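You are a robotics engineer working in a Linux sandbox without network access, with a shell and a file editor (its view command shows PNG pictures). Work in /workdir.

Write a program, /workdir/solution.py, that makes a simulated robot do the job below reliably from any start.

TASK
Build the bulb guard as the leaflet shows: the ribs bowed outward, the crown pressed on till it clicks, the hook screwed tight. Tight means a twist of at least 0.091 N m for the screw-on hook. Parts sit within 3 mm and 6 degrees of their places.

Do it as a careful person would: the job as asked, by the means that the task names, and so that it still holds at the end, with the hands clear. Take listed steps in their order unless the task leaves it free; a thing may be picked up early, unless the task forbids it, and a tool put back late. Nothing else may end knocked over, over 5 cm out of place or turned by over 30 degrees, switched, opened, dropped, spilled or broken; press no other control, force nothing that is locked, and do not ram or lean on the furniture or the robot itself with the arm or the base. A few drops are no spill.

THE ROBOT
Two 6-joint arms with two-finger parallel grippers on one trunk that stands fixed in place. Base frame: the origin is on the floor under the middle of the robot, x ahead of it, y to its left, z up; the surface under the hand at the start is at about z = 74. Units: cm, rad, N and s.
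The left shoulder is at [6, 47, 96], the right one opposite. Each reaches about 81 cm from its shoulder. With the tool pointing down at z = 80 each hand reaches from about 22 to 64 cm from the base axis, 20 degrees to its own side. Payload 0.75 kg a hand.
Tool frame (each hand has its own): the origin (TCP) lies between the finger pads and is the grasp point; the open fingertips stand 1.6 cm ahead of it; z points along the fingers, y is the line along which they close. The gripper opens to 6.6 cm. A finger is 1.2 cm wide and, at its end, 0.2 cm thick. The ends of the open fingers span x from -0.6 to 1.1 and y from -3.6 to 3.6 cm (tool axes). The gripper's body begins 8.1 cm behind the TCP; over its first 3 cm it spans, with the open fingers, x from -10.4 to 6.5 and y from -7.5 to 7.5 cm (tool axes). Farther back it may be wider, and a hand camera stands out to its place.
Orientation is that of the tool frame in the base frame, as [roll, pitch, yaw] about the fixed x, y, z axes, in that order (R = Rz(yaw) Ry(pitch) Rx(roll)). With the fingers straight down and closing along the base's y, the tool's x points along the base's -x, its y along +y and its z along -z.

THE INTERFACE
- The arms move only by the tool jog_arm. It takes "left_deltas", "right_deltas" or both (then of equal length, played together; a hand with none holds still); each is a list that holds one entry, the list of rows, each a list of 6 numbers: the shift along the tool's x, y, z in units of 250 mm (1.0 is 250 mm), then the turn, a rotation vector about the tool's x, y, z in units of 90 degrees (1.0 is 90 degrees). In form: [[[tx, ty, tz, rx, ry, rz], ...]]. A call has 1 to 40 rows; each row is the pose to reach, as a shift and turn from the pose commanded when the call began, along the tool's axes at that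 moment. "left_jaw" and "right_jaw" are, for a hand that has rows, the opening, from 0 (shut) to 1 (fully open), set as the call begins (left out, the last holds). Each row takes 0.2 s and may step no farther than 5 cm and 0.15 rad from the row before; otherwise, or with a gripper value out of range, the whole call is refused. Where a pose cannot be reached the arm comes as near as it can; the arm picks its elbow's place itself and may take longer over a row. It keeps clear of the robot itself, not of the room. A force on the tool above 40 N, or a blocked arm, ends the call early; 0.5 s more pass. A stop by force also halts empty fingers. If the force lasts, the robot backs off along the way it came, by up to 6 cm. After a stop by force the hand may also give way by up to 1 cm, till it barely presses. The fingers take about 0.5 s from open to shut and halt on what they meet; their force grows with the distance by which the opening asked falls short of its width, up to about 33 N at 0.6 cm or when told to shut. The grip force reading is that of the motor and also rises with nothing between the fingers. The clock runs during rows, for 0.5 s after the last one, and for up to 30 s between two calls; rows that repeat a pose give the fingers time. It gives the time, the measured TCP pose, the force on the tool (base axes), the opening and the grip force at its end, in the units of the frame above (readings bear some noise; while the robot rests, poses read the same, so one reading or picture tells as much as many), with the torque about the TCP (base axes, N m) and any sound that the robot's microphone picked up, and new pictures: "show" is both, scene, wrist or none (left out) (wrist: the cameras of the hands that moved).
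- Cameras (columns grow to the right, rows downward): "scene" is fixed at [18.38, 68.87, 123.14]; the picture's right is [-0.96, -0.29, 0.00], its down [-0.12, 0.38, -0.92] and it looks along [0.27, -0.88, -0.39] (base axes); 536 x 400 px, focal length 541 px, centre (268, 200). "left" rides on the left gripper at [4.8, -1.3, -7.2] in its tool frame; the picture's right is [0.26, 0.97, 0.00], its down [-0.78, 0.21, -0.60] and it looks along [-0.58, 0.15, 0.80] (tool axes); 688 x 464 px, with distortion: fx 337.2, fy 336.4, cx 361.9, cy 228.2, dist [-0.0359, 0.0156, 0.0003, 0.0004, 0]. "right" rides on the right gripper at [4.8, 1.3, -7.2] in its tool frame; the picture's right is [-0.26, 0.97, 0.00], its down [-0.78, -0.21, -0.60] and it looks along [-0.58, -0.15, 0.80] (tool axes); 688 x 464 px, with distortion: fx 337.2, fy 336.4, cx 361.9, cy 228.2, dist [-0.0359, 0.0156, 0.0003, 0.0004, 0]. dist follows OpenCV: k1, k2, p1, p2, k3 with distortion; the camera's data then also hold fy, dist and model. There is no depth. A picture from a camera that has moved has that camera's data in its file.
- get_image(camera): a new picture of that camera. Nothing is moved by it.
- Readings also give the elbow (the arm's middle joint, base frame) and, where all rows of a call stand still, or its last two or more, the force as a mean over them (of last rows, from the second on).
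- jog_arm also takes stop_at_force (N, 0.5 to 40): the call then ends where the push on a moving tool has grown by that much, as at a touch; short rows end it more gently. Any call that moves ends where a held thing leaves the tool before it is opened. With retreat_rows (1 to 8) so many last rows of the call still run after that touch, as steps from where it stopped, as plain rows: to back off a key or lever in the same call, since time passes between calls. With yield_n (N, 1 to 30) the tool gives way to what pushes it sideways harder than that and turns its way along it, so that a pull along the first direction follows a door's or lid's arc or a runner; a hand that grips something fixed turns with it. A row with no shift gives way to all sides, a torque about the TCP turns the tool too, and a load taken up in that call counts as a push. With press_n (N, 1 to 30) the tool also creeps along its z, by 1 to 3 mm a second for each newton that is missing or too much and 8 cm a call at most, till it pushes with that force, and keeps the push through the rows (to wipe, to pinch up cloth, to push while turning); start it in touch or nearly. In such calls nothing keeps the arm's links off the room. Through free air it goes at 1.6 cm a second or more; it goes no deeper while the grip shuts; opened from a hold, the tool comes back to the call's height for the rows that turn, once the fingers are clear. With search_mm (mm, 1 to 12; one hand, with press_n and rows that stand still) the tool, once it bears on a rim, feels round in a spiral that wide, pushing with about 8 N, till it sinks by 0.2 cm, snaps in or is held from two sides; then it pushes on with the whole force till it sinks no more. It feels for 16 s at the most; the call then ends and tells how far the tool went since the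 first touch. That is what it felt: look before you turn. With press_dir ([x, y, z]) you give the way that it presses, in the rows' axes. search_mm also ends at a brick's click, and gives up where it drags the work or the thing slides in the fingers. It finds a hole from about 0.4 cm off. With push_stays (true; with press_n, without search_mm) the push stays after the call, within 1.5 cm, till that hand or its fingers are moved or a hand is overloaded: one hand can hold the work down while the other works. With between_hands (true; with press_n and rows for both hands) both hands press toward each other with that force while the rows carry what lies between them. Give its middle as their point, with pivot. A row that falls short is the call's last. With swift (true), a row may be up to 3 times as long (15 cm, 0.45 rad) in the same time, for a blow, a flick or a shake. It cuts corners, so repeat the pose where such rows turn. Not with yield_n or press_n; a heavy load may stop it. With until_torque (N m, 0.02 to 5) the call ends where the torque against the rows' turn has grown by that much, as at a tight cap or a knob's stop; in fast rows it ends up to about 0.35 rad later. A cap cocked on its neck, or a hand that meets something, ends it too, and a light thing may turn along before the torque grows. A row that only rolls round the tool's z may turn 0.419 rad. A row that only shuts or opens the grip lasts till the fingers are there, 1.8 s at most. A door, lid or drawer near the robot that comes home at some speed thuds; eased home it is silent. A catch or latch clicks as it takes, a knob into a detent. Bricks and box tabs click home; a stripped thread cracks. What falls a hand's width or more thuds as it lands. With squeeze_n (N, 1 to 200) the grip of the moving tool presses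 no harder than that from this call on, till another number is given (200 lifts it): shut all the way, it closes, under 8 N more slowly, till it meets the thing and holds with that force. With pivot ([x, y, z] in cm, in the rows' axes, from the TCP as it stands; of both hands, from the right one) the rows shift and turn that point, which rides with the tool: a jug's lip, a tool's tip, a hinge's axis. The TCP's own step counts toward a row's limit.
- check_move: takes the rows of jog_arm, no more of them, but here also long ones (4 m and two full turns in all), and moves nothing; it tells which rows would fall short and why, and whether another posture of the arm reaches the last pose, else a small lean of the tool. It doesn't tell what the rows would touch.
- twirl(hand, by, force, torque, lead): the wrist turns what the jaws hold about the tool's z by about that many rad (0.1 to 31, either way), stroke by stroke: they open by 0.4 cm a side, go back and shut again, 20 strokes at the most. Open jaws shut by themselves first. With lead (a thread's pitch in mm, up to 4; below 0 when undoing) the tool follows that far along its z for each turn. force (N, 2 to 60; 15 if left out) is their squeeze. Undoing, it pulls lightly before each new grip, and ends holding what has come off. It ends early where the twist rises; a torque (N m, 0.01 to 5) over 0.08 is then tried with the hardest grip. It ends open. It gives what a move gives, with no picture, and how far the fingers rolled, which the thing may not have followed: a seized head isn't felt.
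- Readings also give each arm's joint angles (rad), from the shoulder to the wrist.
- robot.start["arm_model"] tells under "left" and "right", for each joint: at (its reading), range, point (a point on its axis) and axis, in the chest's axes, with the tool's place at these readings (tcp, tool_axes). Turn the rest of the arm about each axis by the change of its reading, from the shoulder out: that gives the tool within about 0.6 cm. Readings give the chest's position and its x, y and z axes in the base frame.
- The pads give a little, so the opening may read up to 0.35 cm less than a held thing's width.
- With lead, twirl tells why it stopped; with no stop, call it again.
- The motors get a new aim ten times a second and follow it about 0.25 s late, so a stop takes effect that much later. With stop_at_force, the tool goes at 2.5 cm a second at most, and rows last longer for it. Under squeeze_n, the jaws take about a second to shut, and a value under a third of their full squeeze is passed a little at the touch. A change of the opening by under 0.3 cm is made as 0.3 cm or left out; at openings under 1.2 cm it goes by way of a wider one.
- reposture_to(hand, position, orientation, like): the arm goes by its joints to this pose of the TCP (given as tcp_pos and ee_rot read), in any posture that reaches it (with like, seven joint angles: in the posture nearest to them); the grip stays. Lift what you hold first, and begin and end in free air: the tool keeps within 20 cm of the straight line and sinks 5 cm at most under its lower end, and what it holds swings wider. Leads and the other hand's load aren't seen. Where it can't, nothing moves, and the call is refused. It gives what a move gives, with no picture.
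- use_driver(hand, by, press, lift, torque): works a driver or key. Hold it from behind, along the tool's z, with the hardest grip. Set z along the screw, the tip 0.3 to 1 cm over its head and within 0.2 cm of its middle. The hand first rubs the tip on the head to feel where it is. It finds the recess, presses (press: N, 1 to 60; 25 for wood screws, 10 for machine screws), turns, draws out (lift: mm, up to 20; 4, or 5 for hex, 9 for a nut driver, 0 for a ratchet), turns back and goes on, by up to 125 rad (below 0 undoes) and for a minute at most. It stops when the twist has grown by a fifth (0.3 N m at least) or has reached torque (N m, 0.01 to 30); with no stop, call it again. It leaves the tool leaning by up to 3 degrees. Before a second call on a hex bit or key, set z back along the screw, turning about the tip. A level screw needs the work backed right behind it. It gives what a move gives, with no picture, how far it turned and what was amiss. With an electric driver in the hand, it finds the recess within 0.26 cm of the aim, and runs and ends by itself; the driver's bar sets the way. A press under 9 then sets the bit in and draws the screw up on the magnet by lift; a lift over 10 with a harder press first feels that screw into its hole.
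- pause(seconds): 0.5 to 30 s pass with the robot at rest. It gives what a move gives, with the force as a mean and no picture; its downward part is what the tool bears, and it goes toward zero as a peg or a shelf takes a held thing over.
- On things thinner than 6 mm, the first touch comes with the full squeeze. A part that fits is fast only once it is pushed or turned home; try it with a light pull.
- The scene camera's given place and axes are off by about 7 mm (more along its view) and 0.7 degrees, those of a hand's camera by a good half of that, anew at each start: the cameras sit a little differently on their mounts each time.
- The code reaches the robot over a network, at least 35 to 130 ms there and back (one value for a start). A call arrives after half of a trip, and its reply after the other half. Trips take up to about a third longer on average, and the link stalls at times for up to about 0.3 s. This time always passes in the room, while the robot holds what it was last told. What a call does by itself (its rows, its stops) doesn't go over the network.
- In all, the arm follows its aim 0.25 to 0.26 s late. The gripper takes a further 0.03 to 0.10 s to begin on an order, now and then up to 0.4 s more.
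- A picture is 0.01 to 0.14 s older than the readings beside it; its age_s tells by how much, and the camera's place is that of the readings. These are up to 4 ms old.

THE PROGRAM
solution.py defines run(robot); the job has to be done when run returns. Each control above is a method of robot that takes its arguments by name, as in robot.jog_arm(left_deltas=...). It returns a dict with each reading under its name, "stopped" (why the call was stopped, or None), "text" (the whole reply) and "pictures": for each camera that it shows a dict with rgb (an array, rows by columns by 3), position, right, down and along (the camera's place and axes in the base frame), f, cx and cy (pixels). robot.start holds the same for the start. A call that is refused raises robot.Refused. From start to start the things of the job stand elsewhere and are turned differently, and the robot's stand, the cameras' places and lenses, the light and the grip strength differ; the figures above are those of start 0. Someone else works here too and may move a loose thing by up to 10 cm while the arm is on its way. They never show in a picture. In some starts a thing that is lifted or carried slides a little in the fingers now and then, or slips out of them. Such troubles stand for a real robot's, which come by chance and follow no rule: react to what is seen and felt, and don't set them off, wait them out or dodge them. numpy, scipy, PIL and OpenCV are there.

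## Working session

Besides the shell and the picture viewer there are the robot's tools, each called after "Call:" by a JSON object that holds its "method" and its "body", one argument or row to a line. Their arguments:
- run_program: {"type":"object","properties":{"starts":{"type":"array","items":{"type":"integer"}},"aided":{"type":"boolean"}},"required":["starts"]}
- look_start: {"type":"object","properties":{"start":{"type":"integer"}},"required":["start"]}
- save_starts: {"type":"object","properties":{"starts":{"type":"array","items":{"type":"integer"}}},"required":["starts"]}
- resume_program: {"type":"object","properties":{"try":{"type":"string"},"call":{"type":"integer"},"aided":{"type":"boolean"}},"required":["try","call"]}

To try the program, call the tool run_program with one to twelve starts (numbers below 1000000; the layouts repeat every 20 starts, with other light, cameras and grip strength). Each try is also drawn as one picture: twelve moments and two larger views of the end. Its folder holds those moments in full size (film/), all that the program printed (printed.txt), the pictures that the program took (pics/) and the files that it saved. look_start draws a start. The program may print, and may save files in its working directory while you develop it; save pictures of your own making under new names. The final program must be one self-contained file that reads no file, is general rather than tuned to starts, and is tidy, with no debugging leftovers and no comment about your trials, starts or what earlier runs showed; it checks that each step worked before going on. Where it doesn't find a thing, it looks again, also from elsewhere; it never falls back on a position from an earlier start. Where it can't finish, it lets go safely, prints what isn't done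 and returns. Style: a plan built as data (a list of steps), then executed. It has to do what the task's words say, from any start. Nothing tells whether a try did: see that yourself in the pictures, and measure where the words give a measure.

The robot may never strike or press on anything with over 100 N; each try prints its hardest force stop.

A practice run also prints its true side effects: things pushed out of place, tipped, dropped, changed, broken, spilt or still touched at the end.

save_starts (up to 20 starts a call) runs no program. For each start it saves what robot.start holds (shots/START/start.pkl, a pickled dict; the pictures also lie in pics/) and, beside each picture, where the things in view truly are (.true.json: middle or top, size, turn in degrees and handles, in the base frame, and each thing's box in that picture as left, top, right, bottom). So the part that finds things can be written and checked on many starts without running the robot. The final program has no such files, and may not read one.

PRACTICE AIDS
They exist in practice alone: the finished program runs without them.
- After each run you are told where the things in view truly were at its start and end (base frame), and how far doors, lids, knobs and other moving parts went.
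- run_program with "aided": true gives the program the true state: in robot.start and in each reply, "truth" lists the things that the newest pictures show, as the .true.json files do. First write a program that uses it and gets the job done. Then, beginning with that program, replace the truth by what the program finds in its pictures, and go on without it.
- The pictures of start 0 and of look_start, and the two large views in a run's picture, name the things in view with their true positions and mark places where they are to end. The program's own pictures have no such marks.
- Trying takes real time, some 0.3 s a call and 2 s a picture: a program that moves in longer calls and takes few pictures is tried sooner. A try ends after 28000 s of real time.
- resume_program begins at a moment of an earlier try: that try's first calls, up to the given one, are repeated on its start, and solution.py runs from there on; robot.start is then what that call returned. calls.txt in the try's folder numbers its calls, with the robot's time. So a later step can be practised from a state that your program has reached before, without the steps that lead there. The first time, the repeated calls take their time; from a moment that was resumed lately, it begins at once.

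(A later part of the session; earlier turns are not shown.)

```bash
cd /workdir; cat src/a_geometry.py src/b_pictures.py
```

```text
import itertools
from collections import namedtuple

import cv2
import numpy as np
from scipy.spatial import cKDTree
from scipy.spatial.transform import Rotation

# ---------------------------------------------------------------- poses (cm, rad)

DEG = np.pi / 180
DOWN = np.diag([-1.0, 1.0, -1.0])


def skew(w):
    return np.array([[0, -w[2], w[1]], [w[2], 0, -w[0]], [-w[1], w[0], 0]], float)


def rotation(w):
    angle, k = np.linalg.norm(w), skew(w)
    if angle < 1e-9:
        return np.eye(3) + k
    return np.eye(3) + np.sin(angle) / angle * k + (1 - np.cos(angle)) / angle**2 * k @ k


def pose(turn=None, at=(0, 0, 0)):
    m = np.eye(4)
    m[:3, 3] = at
    if turn is not None:
        m[:3, :3] = turn
    return m


def shift(x=0.0, y=0.0, z=0.0):
    return pose(None, (x, y, z))


def about(axis, degrees):
    return pose(rotation(np.eye(3)["xyz".index(axis)] * degrees * DEG))


def inverse(m):
    return pose(m[:3, :3].T, -m[:3, :3].T @ m[:3, 3])


def twist(x):
    return pose(rotation(x[3:]), x[:3])


def untwist(m):
    return np.r_[m[:3, 3], Rotation.from_matrix(m[:3, :3]).as_rotvec()]


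def adjoint(m):
    turn = m[:3, :3]
    return np.block([[turn, skew(m[:3, 3]) @ turn], [np.zeros((3, 3)), turn]])


def apply(m, points):
    return np.asarray(points, float) @ m[:3, :3].T + m[:3, 3]


def squared_up(axes):
    u, _, v = np.linalg.svd(np.array(axes, float).T)
    return u @ v


def between(a, b, t):
    step = untwist(inverse(a) @ b)
    return a @ twist(step * t)


def heading(m):
    return np.arctan2(m[1, 0], m[0, 0]) / DEG


def tilt(m):
    return np.arccos(np.clip(m[2, 2], -1, 1)) / DEG


def wrapped(degrees, period=360):
    return (degrees + period / 2) % period - period / 2


def spread(xy=0.0, z=0.0, tip=0.0, yaw=0.0):
    """Standard deviations of a pose, from cm and degrees."""
    return np.array([xy, xy, z, tip * DEG, tip * DEG, yaw * DEG])


# ---------------------------------------------------------------- shapes of the parts

WOOD, BLOCK, ORANGE, GREY, BLACK, FINGER, HOLE, INK, ROOM = range(9)


class Mesh:
    """Quad surfaces, each a grid of rings with one paint, and flat marks drawn on them."""

    def __init__(self, surfaces, marks=(), floor=False):
        verts, faces, paint, edges = [], [], [], []
        for grid, colour in surfaces:
            rows, cols = grid.shape[:2]
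            i, j = [a.ravel() for a in np.indices((rows - 1, cols))]
            k = (j + 1) % cols
            quads = np.c_[i * cols + j, i * cols + k, (i + 1) * cols + k, (i + 1) * cols + j]
            quads += sum(map(len, verts))
            face = i * cols + j + len(paint)
            edges.append(np.c_[quads[:, 1], quads[:, 2], face, face - j + k])
            edges.append(np.c_[quads[:, 2], quads[:, 3], face, face + cols][i < rows - 2])
            verts.append(grid.reshape(-1, 3))
            faces.append(quads)
            paint += [colour] * len(quads)
        self.verts, self.faces, self.edges = np.vstack(verts), np.vstack(faces), np.vstack(edges)
        self.paint, self.floor = np.array(paint), floor
        corners = self.verts[self.faces]
        normal = np.cross(corners[:, 2] - corners[:, 0], corners[:, 3] - corners[:, 1])
        self.normal = normal / (np.linalg.norm(normal, axis=1)[:, None] + 1e-12)
        self.centre = corners.mean(1)
        self.sharp = (self.normal[self.edges[:, 2]] * self.normal[self.edges[:, 3]]).sum(1) < 0.6
        self.starts = np.vstack([self.verts[self.edges[:, 0]]] + [p for p, _ in marks])
        self.ends = np.vstack([self.verts[self.edges[:, 1]]] + [np.roll(p, -1, 0) for p, _ in marks])
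        self.edge_paint = np.concatenate([self.paint[self.edges[:, 2]]] + [[c] * len(p) for p, c in marks])
        along = np.vstack([self.starts + t * (self.ends - self.starts) for t in (0, 0.25, 0.5, 0.75)])
        self.cloud = along[np.unique(np.round(along / 0.6), axis=0, return_index=True)[1]]


def circle(radius, z, n=40):
    angle = np.arange(n) * 2 * np.pi / n
    radius = radius * (1 + (np.pi / n) ** 2 / 3)
    return np.c_[radius * np.cos(angle), radius * np.sin(angle), np.full(n, z)]


def lathe(profile, n=40):
    return np.array([circle(radius, z, n) for radius, z in profile])


def rect(x0, x1, y0, y1, z):
    return np.array([[x0, y0, z], [x1, y0, z], [x1, y1, z], [x0, y1, z]], float)


def capped(rings):
    first, last = [np.tile(ring.mean(0), (len(ring), 1)) for ring in (rings[0], rings[-1])]
    return np.array([first, *rings, last])


def box(x0, x1, y0, y1, z0, z1):
    return capped([rect(x0, x1, y0, y1, z0), rect(x0, x1, y0, y1, z1)])


def sweep(path, section):
    """A section (across, y) drawn along a path in the x-z plane."""
    path = np.array(path, float)
    way = np.diff(path, axis=0)
    way /= np.linalg.norm(way, axis=1)[:, None]
    mitre = np.vstack([way[:1], way[:-1] + way[1:], way[-1:]])
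    mitre /= (mitre * np.vstack([way, way[-1:]])).sum(1)[:, None]
    return capped([np.c_[p[0] + section[:, 0] * u[1], section[:, 1], p[1] - section[:, 0] * u[0]]
                   for p, u in zip(path, mitre)])


def rounded(path, cut):
    path = np.array(path, float)
    out = [path[0]]
    for a, b, c in zip(path, path[1:], path[2:]):
        p, q = [b + (end - b) / np.linalg.norm(end - b) * cut for end in (a, c)]
        out += [(1 - t) ** 2 * p + 2 * t * (1 - t) * b + t * t * q for t in (0, 0.33, 0.67, 1)]
    return out + [path[-1]]


TIP = np.array([0.36, 0.0, 1.68])  # midway between the fingertips, in the tool frame
BOARD_HALF = (15.5, 37.0)
HOLDERS = [(-6.0, 20.5), (-6.0, 26.7), (-6.0, 32.9), (-7.0, -20.5), (-7.0, -26.7), (-7.0, -32.9)]
COLLAR_TOP, SLOT_RADIUS = 1.6, 3.0
RIB_LINE = [(0, 0), (0, 2.67), (2.2, 5.5), (2.2, 9.45), (0.48, 11.96), (0.48, 13.8)]


def board_mesh():
    xs, ys = np.linspace(-1, 1, 7) * BOARD_HALF[0], np.linspace(-1, 1, 14) * BOARD_HALF[1]
    rim = np.array([(x, ys[0]) for x in xs[:-1]] + [(xs[-1], y) for y in ys[:-1]]
                   + [(x, ys[-1]) for x in xs[:0:-1]] + [(xs[0], y) for y in ys[:0:-1]])
    levels = [(0, -2.1), (1, -2.1)] + [(scale, 0) for scale in (1, 0.8, 0.6, 0.4, 0.2, 0)]
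    rings = np.array([np.c_[rim * scale, np.full(len(rim), z)] for scale, z in levels])
    return Mesh([(rings, WOOD)], [(circle(4.655, 0, 48), INK)], floor=True)


def finger_mesh(opening):
    """Both fingers: the tapering tips, and behind them a rough hull that only hides things."""
    surfaces = []
    for side in (1, -1):
        rings = []
        for back in (7.0, 5.3, 3.6, 1.8, 0.0):
            y = sorted(side * (opening / 2 + d) for d in (0.01 + 0.095 * back, 0.18 + 0.441 * back))
            rings.append(rect(-0.14 - 0.355 * back, 0.86 + 0.196 * back, *y, 1.68 - back))
        surfaces.append((capped(rings), FINGER))
        y = sorted(side * (opening / 2 + d) for d in (0.5, 3.7))
        surfaces.append((box(-2.6, 2.4, *y, -6.0, -4.2), ROOM))
    return Mesh(surfaces)


SLOT_MARKS = [(apply(about("z", 60 * k), rect(2.735, 3.275, -0.52, 0.52, COLLAR_TOP)), HOLE) for k in range(6)]
HOOK_LINE = [(1.42 * np.cos(a), 3.82 + 1.42 * np.sin(a)) for a in np.linspace(0, 225, 16) * DEG] + [(0, 2.1), (0, 1.4)]
MESHES = {
    "board": board_mesh(),
    "holders": Mesh([(box(x - 0.97, x + 0.97, y - 1.215, y + 1.215, 0, 1.2), BLOCK) for x, y in HOLDERS]),
    "collar": Mesh([(lathe([(2.1, 0.8), (2.1, 0), (3.9, 0), (3.9, 1.6), (2.1, 1.6), (2.1, 0.8)]), ORANGE)],
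                   SLOT_MARKS),
    "bush": Mesh([(lathe([(1.7, 1), (1.7, 0), (2.05, 0), (2.05, 1.2), (2.5, 1.2), (2.5, 1.43), (2.04, 1.43),
                          (2.04, 2.47), (1.7, 2.47), (1.7, 1)], 32), BLACK)]),
    "rib": Mesh([(sweep(rounded(RIB_LINE, 0.8), rect(-0.223, 0.223, -0.5, 0.5, 0)), GREY),
                 (box(2.42, 2.92, -0.5, 0.5, 6.43, 6.775), GREY)]),
    "hoop": Mesh([(lathe([(5.55, 0.7), (5.55, 0), (5.93, 0), (5.93, 1.38), (5.55, 1.38), (5.55, 0.7)], 48),
                   ORANGE)]),
    "crown": Mesh([(lathe([(0, 0), (4.27, 0), (4.27, 1.25), (2.7, 1.25), (1.19, 1.25)]), ORANGE),
                   (lathe([(1.19, 1.25), (1.19, 2.53), (0.32, 2.53), (0.32, 3.33), (0, 3.33)], 20), ORANGE)]),
    "hook": Mesh([(lathe([(0, 0), (1.3, 0), (1.3, 1.1), (0.3, 1.46), (0, 1.46)], 24), BLACK),
                  (sweep(HOOK_LINE, circle(0.28, 0, 10)), BLACK)]),
}


def round_probes(paint, inner, outer, top):
    return paint, circle(inner, top, 16), np.array([circle(outer, z, 16) for z in (0, top)])


def board_probes():
    sides = [(x * BOARD_HALF[0], y, 0, x, 0, 0) for x in (1, -1) for y in np.linspace(-33, 33, 12)]
    ends = [(x, y * BOARD_HALF[1], 0, 0, y, 0) for y in (1, -1) for x in np.linspace(-12, 12, 9)]
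    rim, outward = np.hsplit(np.array(sides + ends), 2)
    return WOOD, rim - 1.5 * outward, np.array([rim + 1.5 * outward - [0, 0, z] for z in (0, 2.1)])


def rib_probes():
    heights = np.linspace(0.6, 13.2, 12)
    line = np.c_[np.interp(heights, *np.transpose(RIB_LINE)[::-1]), 0 * heights, heights]
    return GREY, line, np.array([line + (1.1, 1.1, 0), line - (1.1, 1.1, 0)])


def fallen_hook_probes():
    line = np.array([(0, 0, 0.3), (0, 0, 0.8), (0, 0, 1.8)] * 2 + [(x, 0, z) for x, z in HOOK_LINE[:16:3]])
    outward = np.array([(0, 0, -1)] * 6 + [(x / 1.42, 0, (z - 3.82) / 1.42) for x, z in HOOK_LINE[:16:3]])
    return BLACK, line, np.array([line + outward * (1.2, 0, 1.2), line + outward * (1.2, 0, 2.4)])


# For searching: a paint, points on the thing, and for each of them two points beside it.
PROBES = {"board": board_probes(), "collar": round_probes(ORANGE, 3.4, 4.6, 1.6),
          "bush": round_probes(BLACK, 1.85, 3.1, 2.0), "hoop": round_probes(ORANGE, 5.74, 6.7, 1.0),
          "crown": round_probes(ORANGE, 3.7, 5.0, 1.25), "hook": round_probes(BLACK, 0.8, 2.0, 1.2),
          "fallen rib": rib_probes(), "fallen hook": fallen_hook_probes()}


def kind(name):
    return name.split()[0]
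# ---------------------------------------------------------------- pictures


def soft(x):
    return 0.5 + 0.5 * np.tanh(x)


def sample(image, pixels):
    pixels = np.asarray(pixels, np.float32)
    return cv2.remap(image, pixels[..., 0], pixels[..., 1], cv2.INTER_LINEAR, borderMode=cv2.BORDER_REPLICATE)


class Picture:
    """An undistorted picture with one soft mask for each paint, judged against the board's wood."""

    def __init__(self, data, camera):
        rgb = np.ascontiguousarray(data["rgb"])
        self.camera = camera
        self.size = np.array(rgb.shape[1::-1])
        self.focal = np.array([data["f"], data.get("fy", data["f"])])
        self.centre = np.array([data["cx"], data["cy"]])
        self.read = pose(squared_up([data["right"], data["down"], data["along"]]), data["position"])
        if "dist" in data:
            lens = np.array([[self.focal[0], 0, self.centre[0]], [0, self.focal[1], self.centre[1]], [0, 0, 1]])
            maps = cv2.initUndistortRectifyMap(lens, np.array(data["dist"], float), None, lens,
                                               tuple(self.size.tolist()), cv2.CV_32FC1)
            rgb = cv2.remap(rgb, *maps, cv2.INTER_CUBIC, borderMode=cv2.BORDER_REPLICATE)
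        self.rgb = cv2.GaussianBlur(rgb.astype(np.float32), (0, 0), 0.6)
        log = np.log(self.rgb + 6)
        red, blue, light = log[..., 0] - log[..., 1], log[..., 2] - log[..., 1], np.log(self.rgb.mean(2) + 6)
        wood = (red > 0.05) & (red < 0.32) & (blue < -0.22) & (blue > -0.55) & (light > 4.3)
        red, blue, light = [a - np.float32(np.median(a[wood]) if wood.sum() > 2000 else usual)
                            for a, usual in ((red, 0.18), (blue, -0.34), (light, 5.0))]
        lit = soft((light + 1.0) / 0.15)
        dark = soft((2 * np.maximum(blue - 0.05, 0) - light - 0.95) / 0.25) * soft((0.25 - red) / 0.08)
        grey = soft((blue - 0.17) / 0.07) * soft((red + 0.35) / 0.04) * soft((-red - 0.05) / 0.06) * lit
        self.light, self.bluish = light, soft((blue - red - 0.25) / 0.15)
        self.masks = {
            ORANGE: soft((red - 0.23) / 0.07) * soft((light + 1.3) / 0.15),
            WOOD: soft((0.09 - red) / 0.04) * soft((red + 0.15) / 0.05) * soft((0.17 - blue) / 0.06) * lit,
            BLOCK: soft((red - 0.08) / 0.04) * soft((0.3 - red) / 0.05),
            HOLE: soft((-light - 0.6) / 0.25) * soft((red - 0.1) / 0.08),
            GREY: grey, BLACK: np.maximum(dark, grey), FINGER: dark}

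    def pixels(self, points):
        return points[..., :2] / np.maximum(points[..., 2:], 0.5) * self.focal + self.centre

    def seek(self, outline, reach):
        """Looks along each outline sample's normal for its edge; stores where it is and how clear."""
        steps = np.arange(-reach - 3, reach + 3.01, 0.5)
        lines = outline["pixel"][:, None] + steps[:, None] * outline["normal"][:, None]
        rgb = sample(self.rgb, lines)
        slope = np.linalg.norm(rgb[:, 2:] - rgb[:, :-2], axis=2)[:, 4:-4]
        steps, score = steps[5:-5], np.zeros_like(slope)
        for paint in np.unique(outline["paint"]):
            rows = (outline["paint"] == paint) & ~outline["plain"]
            if rows.any() and paint == INK:
                light = sample(self.light, lines[rows])
                score[rows] = (np.minimum(light[:, :-10], light[:, 10:]) - light[:, 5:-5]) / 0.25
                slope[rows] = ((light[:, :-10] + light[:, 10:]) / 2 - light[:, 5:-5]) * 100
            elif rows.any():
                for image in [self.masks[paint]] + [self.bluish] * (paint in (GREY, BLACK)):
                    mask = sample(image, lines[rows])
                    drop = (mask[:, :-10] + mask[:, 2:-8] - mask[:, 10:] - mask[:, 8:-2]) / 2
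                    score[rows] = np.maximum(score[rows], drop)
        if reach <= 3:
            score = np.maximum(score, np.where(outline["plain"], 0.6, 0.35)[:, None])
        slope = np.maximum(slope, 0)
        peak = np.zeros(slope.shape, bool)
        peak[:, 1:-1] = (slope[:, 1:-1] >= slope[:, :-2]) & (slope[:, 1:-1] > slope[:, 2:])
        merit = np.clip(score, 0, 1) * slope / (slope + 8) * peak / (1 + 0.5 * (steps / reach) ** 2)
        row, best = np.arange(len(merit)), np.clip(merit.argmax(1), 1, len(steps) - 2)
        a, b, c = slope[row, best - 1], slope[row, best], slope[row, best + 1]
        offset = steps[best] + 0.5 * np.clip(0.5 * (a - c) / np.minimum(a - 2 * b + c, -1e-6), -0.5, 0.5)
        outline["hit"] = outline["pixel"] + offset[:, None] * outline["normal"]
        outline["weight"] = (np.clip((score[row, best] - 0.2) / 0.3, 0, 1) * np.clip((b - 3) / 10, 0, 1)
                             * peak[row, best] * np.where(outline["plain"], 0.4, 1))

    def lost_in_room(self, outline):
        """The samples behind which the room has the thing's own paint, so that no edge can show."""
        lost = outline["aloft"].copy()
        sides = outline["pixel"][:, None] + np.array([[-2], [2], [4]]) * outline["normal"][:, None]
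        for paint in np.unique(outline["paint"][lost]):
            lost &= (outline["paint"] != paint) | (sample(self.masks[paint], sides).min(1) > 0.5)
        return lost

    def motion(self, outline, placed):
        """How far each sample moves along its normal for a twist of the thing in the camera's frame."""
        points = apply(placed, outline["point"])
        across = outline["normal"] * self.focal / points[:, 2:]
        gradient = np.c_[across, -(across * points[:, :2]).sum(1) / points[:, 2]]
        return np.c_[gradient, np.cross(points, gradient)]

    def misfit(self, outline, placed):
        return ((self.pixels(apply(placed, outline["point"])) - outline["hit"]) * outline["normal"]).sum(1)

    def best_shift(self, outlines, span):
        """The shift in pixels that best lays the outlines on their paints."""
        steps = np.arange(-span, span + 1, 2.0)
        shifts = np.array(list(itertools.product(steps, steps)))
        total = np.zeros(len(shifts))
        for outline in outlines:
            for paint in set(outline["paint"][~outline["plain"]]) - {INK}:
                rows = np.flatnonzero((outline["paint"] == paint) & ~outline["plain"])
                worth = min(len(rows), np.sqrt(60 * len(rows)))
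                rows = rows[::max(1, len(rows) // 100)]
                mask = cv2.GaussianBlur(self.masks[paint], (0, 0), 1.5)
                for side in (1, -1):
                    spots = outline["pixel"][rows] - side * 3 * outline["normal"][rows]
                    total += side * worth * sample(mask, spots + shifts[:, None]).mean(1)
        return shifts[np.argmax(total / (1 + 0.2 * (shifts**2).sum(1) / span**2))]


class Render:
    """Which face each pixel would show, for things given as name: (mesh, pose in the camera's frame)."""

    def __init__(self, picture, things):
        self.picture, self.things, self.front = picture, things, {}
        quads, order, normals, centres, owners, paints = [], [], [], [], [], []
        for number, (name, (mesh, placed)) in enumerate(things.items()):
            verts, centre = apply(placed, mesh.verts), apply(placed, mesh.centre)
            normal = mesh.normal @ placed[:3, :3].T
            self.front[name] = (normal * centre).sum(1) < 0
            quad = picture.pixels(verts)[mesh.faces]
            shown = (self.front[name] & (verts[mesh.faces][..., 2].min(1) > 1.0)
                     & (quad.max(1) > 0).all(1) & (quad.min(1) < picture.size).all(1))
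            quads.append(quad[shown])
            order.append(np.linalg.norm(centre[shown], axis=1) + 1e3 * mesh.floor)
            normals.append(normal[shown])
            centres.append(centre[shown])
            owners.append(np.full(shown.sum(), number))
            paints.append(mesh.paint[shown])
        self.normal, self.centre = np.vstack(normals + [[0, 0, -1]]), np.vstack(centres + [[0, 0, 1e4]])
        self.owner, self.paint = np.concatenate(owners + [[-1]]), np.concatenate(paints + [[ROOM]])
        self.faces = np.full(picture.size[::-1], -1, np.int32)
        quads = np.round(np.vstack(quads) * 8).astype(np.int32)
        for face in np.argsort(-np.concatenate(order)).tolist():
            cv2.fillConvexPoly(self.faces, quads[face], face, 8, 3)

    def face_at(self, pixels):
        x, y = np.clip(np.round(pixels).astype(int), 0, self.picture.size - 1).T
        return self.faces[y, x]

    def outline(self, name):
        """Samples, 3 pixels apart, of the thing's edges that nothing hides."""
        (mesh, placed), picture = self.things[name], self.picture
        one, other = self.front[name][mesh.edges[:, 2]], self.front[name][mesh.edges[:, 3]]
        marks = apply(placed, mesh.starts[len(one):]) @ placed[:3, 2] < 0
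        chosen = np.flatnonzero(np.r_[(one != other) | (one & other & mesh.sharp), marks]
                                & (mesh.edge_paint != ROOM))
        a, b = apply(placed, mesh.starts[chosen]), apply(placed, mesh.ends[chosen])
        run = picture.pixels(b) - picture.pixels(a)
        length = np.linalg.norm(run, axis=1) * (a[:, 2] > 1) * (b[:, 2] > 1)
        travelled = np.arange(1.5, length.sum(), 3.0)
        k = np.searchsorted(np.cumsum(length), travelled)
        share = (1 - (np.cumsum(length)[k] - travelled) / length[k])[:, None]
        edge, point = chosen[k], a[k] + share * (b[k] - a[k])
        pixel = picture.pixels(point)
        outward = np.r_[np.where(one, 1.0, -1.0), np.ones(len(marks))][edge]
        normal = np.c_[-run[k, 1], run[k, 0]] * (outward / length[k])[:, None]
        seen = (pixel > 4).all(1) & (pixel < picture.size - 5).all(1)
        for aside in (-1.5, 0.0, 2.0):
            face = self.face_at(pixel + aside * normal)
            plane, height = (self.centre[face] * self.normal[face]).sum(1), (point * self.normal[face]).sum(1)
            behind = (1 - plane / np.minimum(height, -1e-6)) * np.linalg.norm(point, axis=1) > 0.3
            own = (self.owner[face] == list(self.things).index(name)) & (height - plane > -0.06)
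            seen &= ~behind | own
        paint, ground = mesh.edge_paint[edge], self.paint[self.face_at(pixel + 2.5 * normal)]
        plain = (np.r_[one & other, np.zeros(len(marks), bool)][edge] | (ground == paint)
                 | (np.isin(ground, (BLACK, FINGER)) & np.isin(paint, (BLACK, FINGER))))
        point = mesh.starts[edge] + share * (mesh.ends[edge] - mesh.starts[edge])
        seen &= (paint != FINGER) | (~plain & (point[:, 2] > -1.5))
        # A rib's foot is easily taken for the edge of a slot, so it counts only against plain wood.
        seen &= (paint != GREY) | (point[:, 2] > 0.02) | (ground == WOOD)
        samples = dict(point=point, pixel=pixel, normal=normal, paint=paint, plain=plain,
                       aloft=(ground == ROOM) & (paint != INK))
        return {key: value[seen] for key, value in samples.items()}
```

```bash
cd /workdir; cat src/c_belief.py src/d_arm.py
```

```text
# ---------------------------------------------------------------- what is known about arms and parts

HANDS = ("left", "right")
JOINTS = [0, 1, 3, 4, 5, 6]
WOBBLE = spread(0.15, 0.15, 0.25, 0.25)


class Chain:
    """An arm's kinematics."""

    def __init__(self, model, chest):
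        self.zero, self.limits = np.array(model["at"])[JOINTS], np.array(model["range"])[JOINTS]
        self.points = np.array(model["point"])[JOINTS] + chest
        self.axes = np.array(model["axis"])[JOINTS]
        self.axes /= np.linalg.norm(self.axes, axis=1)[:, None]
        self.tool = pose(squared_up(model["tool_axes"]), np.add(model["tcp"], chest))
        self.reach = np.linalg.norm(self.points[[2, 4]] - self.points[[1, 2]], axis=1).sum()
        self.wrist = apply(inverse(self.tool), self.points[4])
        self.roll = np.eye(6)[5] * np.sign(self.axes[5] @ self.tool[:3, 2])

    def links(self, q):
        """The tool's pose, and each joint's axis and a point on it."""
        turn, at, axes, points = np.eye(3), np.zeros(3), [], []
        for axis, point, angle in zip(self.axes, self.points, q - self.zero):
            axes.append(turn @ axis)
            points.append(turn @ point + at)
            turn = turn @ rotation(axis * angle)
            at = points[-1] - turn @ point
        return pose(turn, at) @ self.tool, np.array(axes), np.array(points)

    def forward(self, q):
        return self.links(q)[0]

    def solve(self, goal, q):
        """The joint angles near q that give this pose, and by how much they miss it."""
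        scale = np.array([1, 1, 1, 20, 20, 20.0])
        for _ in range(30):
            tool, axes, points = self.links(q)
            turn = Rotation.from_matrix(goal[:3, :3] @ tool[:3, :3].T).as_rotvec()
            error = np.r_[goal[:3, 3] - tool[:3, 3], turn] * scale
            if np.linalg.norm(error) < 1e-3:
                break
            slope = np.c_[np.cross(axes, tool[:3, 3] - points), axes].T * scale[:, None]
            step = np.linalg.solve(slope.T @ slope + 0.05 * np.eye(6), slope.T @ error)
            q = q + step / max(1, np.abs(step).max() / 0.4)
            q = np.r_[np.clip(q, *self.limits.T)[:5], wrapped(q[5], 2 * np.pi)]
        return q, np.linalg.norm(error)


class Belief:
    """A tree of frames with one joint covariance (a Kalman filter).

    "left joints" holds that arm's encoder offsets, "left" is its true tool frame and carries
    "left camera" and whatever the hand holds.
    """

    def __init__(self, chains):
        self.chains, self.angles, self.opening = chains, {}, {}
        self.parent, self.local, self.block, self.cov = {}, {}, {}, np.zeros((0, 0))
        self.missing = set()
        for hand in HANDS:
            self.put(hand + " joints", None, np.zeros(6), np.full(6, 2.5 * DEG))
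            self.put(hand, hand + " joints", np.eye(4), WOBBLE)

    def put(self, name, parent, local, sigma):
        """Sets a frame afresh, forgetting what was known of it."""
        if name not in self.block:
            self.block[name] = slice(len(self.cov), len(self.cov) + 6)
            self.cov = np.pad(self.cov, (0, 6))
        block = self.block[name]
        self.parent[name], self.local[name] = parent, local
        self.cov[block], self.cov[:, block] = 0, 0
        self.loosen(name, sigma)
        self.missing.discard(name)

    def snapshot(self):
        return dict(self.parent), dict(self.local), dict(self.block), self.cov.copy(), set(self.missing)

    def restore(self, snapshot):
        self.parent, self.local, self.block, self.cov, self.missing = [part.copy() for part in snapshot]

    def things(self):
        return [name for name in self.local if kind(name) in MESHES and not {name, self.root(name)} & self.missing]

    def rides_on(self, name, carrier):
        return name is not None and (name == carrier or self.rides_on(self.parent[name], carrier))

    def family(self, name):
        """A part and all that is built on it."""
        return [other for other in self.things() if self.rides_on(other, name)]

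    def root(self, name):
        """The part on which this one is built, or else itself."""
        return self.root(self.parent[name]) if self.parent[name] in ("collar", "crown") else name

    def loosen(self, name, sigma):
        """Allows for unseen motion; that of a held part is given at the fingertips, in the tool's axes."""
        held = kind(name) in MESHES and self.parent[name] in HANDS
        lever = adjoint(inverse(self.local[name]) @ shift(*TIP)) if held else np.eye(6)
        self.cov[self.block[name], self.block[name]] += lever @ np.diag(np.square(sigma)) @ lever.T

    def where(self, name, seen_from=None):
        if seen_from is not None:
            return inverse(self.where(seen_from)) @ self.where(name)
        if name is None:
            return np.eye(4)
        if name.endswith("joints"):
            return self.chains[kind(name)].forward(self.angles[kind(name)] + self.local[name])
        return self.where(self.parent[name]) @ self.local[name]

    def slope(self, name):
        """The frame's twist in the base frame for a change of each unknown."""
        if name is None:
            return np.zeros((6, len(self.cov)))
        slope = self.slope(self.parent[name])
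        if name.endswith("joints"):
            _, axes, points = self.chains[kind(name)].links(self.angles[kind(name)] + self.local[name])
            slope[:, self.block[name]] = np.c_[np.cross(points, axes), axes].T
        else:
            slope[:, self.block[name]] = adjoint(self.where(name))
        return slope

    def relative_slope(self, name, other):
        return adjoint(inverse(self.where(name))) @ (self.slope(name) - self.slope(other))

    def doubt(self, name, other):
        slope = self.relative_slope(name, other)
        return np.sqrt(np.abs(np.diag(slope @ self.cov @ slope.T)))

    def attach(self, name, parent, sigma):
        """From now on the frame moves with another parent."""
        change = np.eye(len(self.cov))
        change[self.block[name]] = self.relative_slope(name, parent)
        self.cov = change @ self.cov @ change.T
        self.local[name], self.parent[name] = self.where(name, parent), parent
        self.loosen(name, sigma)

    def moved(self, hand, angles):
        """New encoder readings: the part of the arm's error that depends on posture fades with travel."""
        travel = np.abs(angles - self.angles.get(hand, angles)) @ [1, 1, 1, 0.7, 0.7, 0.3]
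        self.angles[hand] = angles
        keep, block = np.exp(-travel / 0.6), self.block[hand]
        self.local[hand] = twist(untwist(self.local[hand]) * keep)
        self.cov[block] *= keep
        self.cov[:, block] *= keep
        self.loosen(hand, WOBBLE * np.sqrt(1 - keep**2))
        self.loosen(hand + " joints", np.full(6, 0.05 * DEG * np.sqrt(travel)))

    def step_from(self, origin, step):
        for name, block in self.block.items():
            self.local[name] = (origin[name] + step[block] if name.endswith("joints")
                                else origin[name] @ twist(step[block]))

    def insist(self, name, other, wanted, sigma):
        """Takes in that the frame has this pose in the other one; an infinite sigma leaves an axis free."""
        rows = np.isfinite(sigma)
        slope = self.relative_slope(name, other)[rows]
        error = untwist(inverse(self.where(name, other)) @ wanted)[rows]
        gain = self.cov @ slope.T @ np.linalg.inv(slope @ self.cov @ slope.T + np.diag(sigma[rows] ** 2))
        self.step_from(dict(self.local), gain @ error)
        self.cov = self.cov - gain @ slope @ self.cov

    def render(self, picture):
        view = inverse(self.where(picture.camera))
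        meshes = {name: MESHES[kind(name)] for name in self.things()}
        meshes.update({hand: finger_mesh(self.opening[hand]) for hand in HANDS})
        return Render(picture, {name: (mesh, view @ self.where(name)) for name, mesh in meshes.items()})

    def outlines(self, picture, without=()):
        """What the picture should show of its own fingers and of all things but these."""
        render, found = self.render(picture), {}
        for name in render.things:
            if name in without or (name in HANDS and name != kind(picture.camera)):
                continue
            outline = render.outline(name)
            if kind(name) == "rib" and "crown" in render.things:
                x, y, z = apply(self.where(name, "crown"), outline["point"]).T
                outline = {key: value[(np.abs(z - 0.6) > 0.7) | (np.hypot(x, y) > 4.3)] for key, value in outline.items()}
            if len(outline["point"]) >= 6:
                found[name] = outline
        return found

    def unhidden(self, picture, name):
        """How many outline samples the thing would have with nothing before it."""
        alone = Render(picture, {name: (MESHES[kind(name)], self.where(name, picture.camera))})
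        return max(12, np.sum(~alone.outline(name)["plain"]))

    def pixel_slope(self, picture, name, outline):
        view = inverse(self.where(picture.camera))
        placed = view @ self.where(name)
        return picture.motion(outline, placed) @ adjoint(view) @ (self.slope(name) - self.slope(picture.camera))

    def align(self, picture, names, without, span):
        """A rough first step: shifts these things' outlines together onto their paints."""
        outlines = {name: o for name, o in self.outlines(picture, without).items() if name in names}
        if not outlines:
            return np.zeros(len(self.cov))
        offset = picture.best_shift(outlines.values(), span)
        slope = np.vstack([self.pixel_slope(picture, name, o) for name, o in outlines.items()])
        wanted = np.concatenate([o["normal"] @ offset for o in outlines.values()])
        worth = 3 / len(wanted)
        return self.cov @ np.linalg.solve(np.eye(len(self.cov)) + worth * slope.T @ slope @ self.cov,
                                          worth * slope.T @ wanted)

    def fit(self, pictures, without=(), rough=()):
        """Lays the models' edges on the pictures' edges.

        Returns for each thing in view the share of its outline that was found, and the outline's length.
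        """
        origin, step, unit = dict(self.local), np.zeros(len(self.cov)), np.eye(len(self.cov))
        for picture, (names, span) in itertools.product(pictures, rough):
            step += self.align(picture, names, without, span)
            self.step_from(origin, step)
        widest = {}
        for narrowing in (1.0, 0.65, 0.4, 0.22, 0.0, 0.0):
            if narrowing and widest and max(widest.values()) * narrowing < 2.5:
                continue
            evidence = []
            for picture in pictures:
                for name, outline in self.outlines(picture, without).items():
                    if (picture, name) not in widest:
                        slope = self.pixel_slope(picture, name, outline)
                        widest[picture, name] = np.clip(3.5 * np.sqrt(((slope @ self.cov) * slope).sum(1).max()), 4, 16)
                    reach = max(2, round(widest[picture, name] * narrowing))
                    picture.seek(outline, reach)
                    evidence.append((picture, name, outline, reach, self.pixel_slope(picture, name, outline)))
            for tightening in (2, 3, 5):
                information, pull = np.zeros_like(unit), np.zeros(len(unit))
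                for picture, name, outline, reach, slope in evidence:
                    scale = max(reach / tightening, 0.5)
                    misfit = outline["misfit"] = picture.misfit(outline, self.where(name, picture.camera))
                    weight = 0.5 * outline["weight"] / (1 + (misfit / scale) ** 2 / 2) ** 2 / max(scale, 1) ** 2
                    weight *= min(1, np.sqrt(100 / len(weight)))
                    information += slope.T @ (slope * weight[:, None])
                    pull -= slope.T @ (weight * misfit)
                cov = np.linalg.solve(unit + self.cov @ information, self.cov)
                step = cov @ (pull + information @ step)
                self.step_from(origin, step)
        self.cov = (cov + cov.T) / 2
        tally = {}
        for picture, name, outline, _, _ in evidence:
            depth = apply(self.where(name, picture.camera), outline["point"])[:, 2]
            found = (np.abs(outline["misfit"]) < 1.0 + 6 / depth) & (outline["weight"] > 0.15)
            telling = ~outline["plain"] & (found | ~picture.lost_in_room(outline))
            tally[name] = np.r_[tally.get(name, []), found[telling]]
        return {name: (found.mean(), len(found)) for name, found in tally.items() if len(found)}

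    def scan(self, picture, probes, frame, stances, xs, ys):
        """Tries probes in each stance all over a grid in this frame; returns the best scores and poses."""
        paint, inside, outside = probes
        view, known = self.where(frame, picture.camera), self.render(picture)
        owners = [k for k, name in enumerate(known.things) if name != "board"]
        clear = np.pad(~np.isin(known.owner, owners)[known.faces][1:-1, 1:-1], 1).astype(np.float32)
        mask = cv2.GaussianBlur(picture.masks[paint], (0, 0), 1.0) * clear
        spots = np.array([(x, y, 0) for x in xs for y in ys])
        spots = spots[np.r_[True, (np.abs(picture.pixels(apply(view, spots[1:])) / picture.size - 0.5) < 0.7).all(1)]]
        offsets = (spots @ view[:3, :3].T).astype(np.float32)[:, None]
        scores = []
        for stance in stances:
            inner, outer = [picture.pixels(apply(view @ stance, p).astype(np.float32) + offsets)
                            for p in (inside, outside.reshape(-1, 3))]
            around = sample(mask, outer).reshape(len(spots), 2, -1).min(1) + 1 - sample(clear, outer[:, :len(inside)])
            scores.append((sample(mask, inner) * (1 - np.minimum(around, 1))).mean(1))
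        scores, best = np.array(scores), []
        for _ in range(3):
            stance, spot = np.unravel_index(scores.argmax(), scores.shape)
            best.append((scores[stance, spot], shift(*spots[spot]) @ stances[stance]))
            scores[:, np.linalg.norm(spots - spots[spot], axis=1) < 2.5] = 0
        return best
# ---------------------------------------------------------------- moving an arm

# How far each motor's aim has to lead its joint before the joint follows, going up and going down.
LEAD = {1: np.array([3, -1, -1, 2, 8, 3]) * 1e-3, -1: np.array([-3, -36, -13, -2, -7, -3]) * 1e-3}
LEARNING = np.array([0.6, 0.7, 0.4, 0.5, 0.4, 0.5])
FULL_OPENING = 6.6
LEAN = 3.0
POSTURES = np.array([[0.8, 0.6, 1.5, turn, 1.3, 0.0] for turn in (1.3, -1.3)])


class Trouble(Exception):
    """A step did not go as planned."""


class Arm:
    """Moves one arm by its joints, leading each of them by its own friction and sag."""

    def __init__(self, cell, hand):
        self.cell, self.belief, self.hand = cell, cell.belief, hand
        self.chain, self.camera = cell.belief.chains[hand], hand + " camera"
        self.lead = {way: lead.copy() for way, lead in LEAD.items()}
        self.aim, self.leading = self.angles.copy(), False

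    @property
    def angles(self):
        return self.belief.angles[self.hand]

    @property
    def opening(self):
        return self.belief.opening[self.hand]

    @property
    def tool(self):
        return self.belief.where(self.hand)

    @property
    def sag(self):
        """The lead that leaves each joint in the middle of its friction."""
        return (self.lead[1] + self.lead[-1]) / 2

    @property
    def load(self):
        return next((name for name in self.belief.things() if self.belief.parent[name] == self.hand), None)

    @property
    def point(self):
        """The held part's origin, or else the fingertips, in the tool's frame."""
        return self.belief.local[self.load][:3, 3] if self.load else TIP

    def joints_for(self, goal, near=None, lean=0.0):
        """The encoder angles that put the true tool at the goal, or None where it is out of reach.

        Just beyond reach the tool may lean toward the shoulder by so many degrees.
        """
        offsets, pivot = self.belief.local[self.hand + " joints"], apply(goal, self.point)
        axis = np.cross(apply(goal, self.chain.wrist) - pivot, self.chain.points[1] - pivot)
        for angle in np.arange(0, lean + 0.1, 0.25) * DEG if self.spare(goal) < 1 else [0]:
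            tool = pose(rotation(axis / np.linalg.norm(axis) * angle), pivot) @ shift(*-pivot) @ goal
            for seed in ([self.angles, *POSTURES] if near is None else [near]) * bool(self.spare(tool) > 0.1):
                q, miss = self.chain.solve(tool @ inverse(self.belief.local[self.hand]), seed + offsets)
                if miss < 0.02 and self.room(q - offsets) > 0:
                    return q - offsets
        return None

    def room(self, q):
        """How much reach is left (cm), or the like for the joint that is nearest to its end."""
        points = self.chain.links(q)[2]
        stretch = self.chain.reach - np.linalg.norm(points[4] - points[1])
        ends = np.minimum(q - self.chain.limits[:, 0], self.chain.limits[:, 1] - q)
        return min(np.sign(q[2] - 0.2) * stretch - 0.33, 10 * (ends.min() - 0.06), 10 * (q[4] - 0.15))

    def spare(self, tool):
        """How much farther than this pose the arm reaches."""
        return self.chain.reach - np.linalg.norm(apply(tool, self.chain.wrist) - self.chain.points[1])

    def tool_at(self, q):
        return self.chain.forward(q + self.belief.local[self.hand + " joints"]) @ self.belief.local[self.hand]

    def send(self, aims, opening=None, **options):
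        origin = inverse(self.chain.forward(self.aim))
        rows = [(untwist(origin @ self.chain.forward(q)) / [25, 25, 25, *[np.pi / 2] * 3]).tolist() for q in aims]
        options[self.hand + "_deltas"] = [rows]
        if opening is not None:
            options[self.hand + "_jaw"] = float(np.clip(opening / FULL_OPENING, 0, 1))
        reply = self.cell.call("jog_arm", **options)
        self.aim, self.leading = aims[-1], True
        if reply["stopped"] or "press_n" in options:
            self.aim = self.angles.copy()
        elif "short by" in reply["text"]:
            self.reposture(self.angles)
            raise Trouble(f"the {self.hand} arm fell short of its way")
        return reply

    def follow(self, path, pace=2.0, free=True, least=3e-4, **options):
        """Runs through these joint angles; in free air it also learns each joint's lead."""
        aims, last, middle = [self.aim], self.angles, self.sag
        for q in path:
            way = np.sign(q - last) * (np.abs(q - last) > least)
            lead = np.where(way > 0, self.lead[1], np.where(way < 0, self.lead[-1], middle))
            q = np.where(way != 0, q, last)
            for aim, longest in ((last + 0.85 * lead + 0.15 * middle, 4.0), (q + lead, pace))[len(aims) > 1:]:
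                step = untwist(inverse(self.chain.forward(aims[-1])) @ self.chain.forward(aim))
                count = max(np.linalg.norm(step[:3]) / longest, np.abs(aim - aims[-1]).sum() / 0.14, 1e-6)
                aims += list(np.linspace(aims[-1], aim, int(np.ceil(count)) + 1)[1:])
            last = q
        if np.abs(aims[-1] - aims[-2]).max() > 0.015:
            aims[-1:] = [aims[-2] + t * (aims[-1] - aims[-2]) for t in (0.55, 0.85, 1)]
        for first in range(1, len(aims), 40):
            reply = self.send(aims[first:first + 40], **options)
            if reply["stopped"]:
                raise Trouble(f"the {self.hand} arm was stopped: {reply['stopped']}")
        if free:
            for sign, lead in self.lead.items():
                learnt = np.clip(self.aim - self.angles, LEAD[sign] - 0.035, LEAD[sign] + 0.035)
                lead[way == sign] += LEARNING[way == sign] * (learnt - lead)[way == sign]
        return reply

    def move(self, goal, lean=LEAN, **options):
        """Goes straight to the goal."""
        here, path = self.tool, [self.angles]
        step = untwist(inverse(here) @ goal)
        count = int(max(np.linalg.norm(step[:3]) / 1.5, np.linalg.norm(step[3:]) / 0.15)) + 1
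        for t in np.arange(1, count + 1) / count:
            path.append(self.joints_for(between(here, goal, t), path[-1], lean))
            if path[-1] is None:
                raise Trouble(f"the {self.hand} arm cannot reach {np.round(goal[:3, 3])}")
        return self.follow(path[1:], **options)

    def nudge(self, target, **options):
        """Moves the arm's point a short way to a target, with the three big joints alone if they reach."""
        at = apply(self.tool, self.point)
        _, axes, points = self.chain.links(self.angles + self.belief.local[self.hand + " joints"])
        q = self.angles + np.r_[np.linalg.solve(np.cross(axes, at - points)[:3].T, target - at), 0, 0, 0]
        if self.room(q) < -0.05:
            return self.move(shift(*(target - at)) @ self.tool, **options)
        return self.follow([q], **options)

    def settle(self, target, within=0.1, tries=3):
        for _ in range(tries):
            if np.linalg.norm(target - apply(self.tool, self.point)) > within:
                self.nudge(target, pace=0.5)

    def grip(self, opening, rows=3):
        """Sets the jaws (cm) while the joints rest."""
        self.send([self.angles + self.sag] * rows, opening)
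        self.leading = False

    def relax(self):
        """Takes the lead off the motors, under which a waiting arm would creep on."""
        if self.leading:
            self.grip(None, rows=1)

    def roll(self, by, step, **options):
        """Turns the hand about its own axis, by so much in each row."""
        turns = np.linspace(0, by, int(abs(by) / step) + 2)[1:]
        return self.send([self.aim + turn * self.chain.roll for turn in turns], **options)

    def press(self, force, roll=0.0):
        """Pushes straight down, rolling the hand meanwhile, and then takes the push off."""
        aims = [self.aim + turn * self.chain.roll for turn in np.linspace(0, roll, 10 + int(5 * abs(roll)))]
        self.send(aims, press_n=force, press_dir=(-self.tool[2, :3]).tolist())
        self.reposture(self.angles)

    def reposture(self, q):
        """Goes to these angles by an absolute order, which also makes the motors' aim known again."""
        aim = q + self.sag
        goal = self.chain.forward(aim)
        self.cell.call("reposture_to", hand=self.hand, position=goal[:3, 3].tolist(),
                       orientation=Rotation.from_matrix(goal[:3, :3]).as_euler("xyz").tolist(),
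                       like=np.insert(aim, 2, 0).tolist())
        self.aim, self.leading = aim, False


def upright(at, yaw=0.0, lean=0.0, toward=None):
    """A tool pose that points down; its tip is swung by lean toward an azimuth (by default the yaw)."""
    toward = yaw if toward is None else toward
    swing = about("z", toward) @ about("y", -lean) @ about("z", yaw - toward)
    return shift(*at) @ swing @ pose(DOWN)
```

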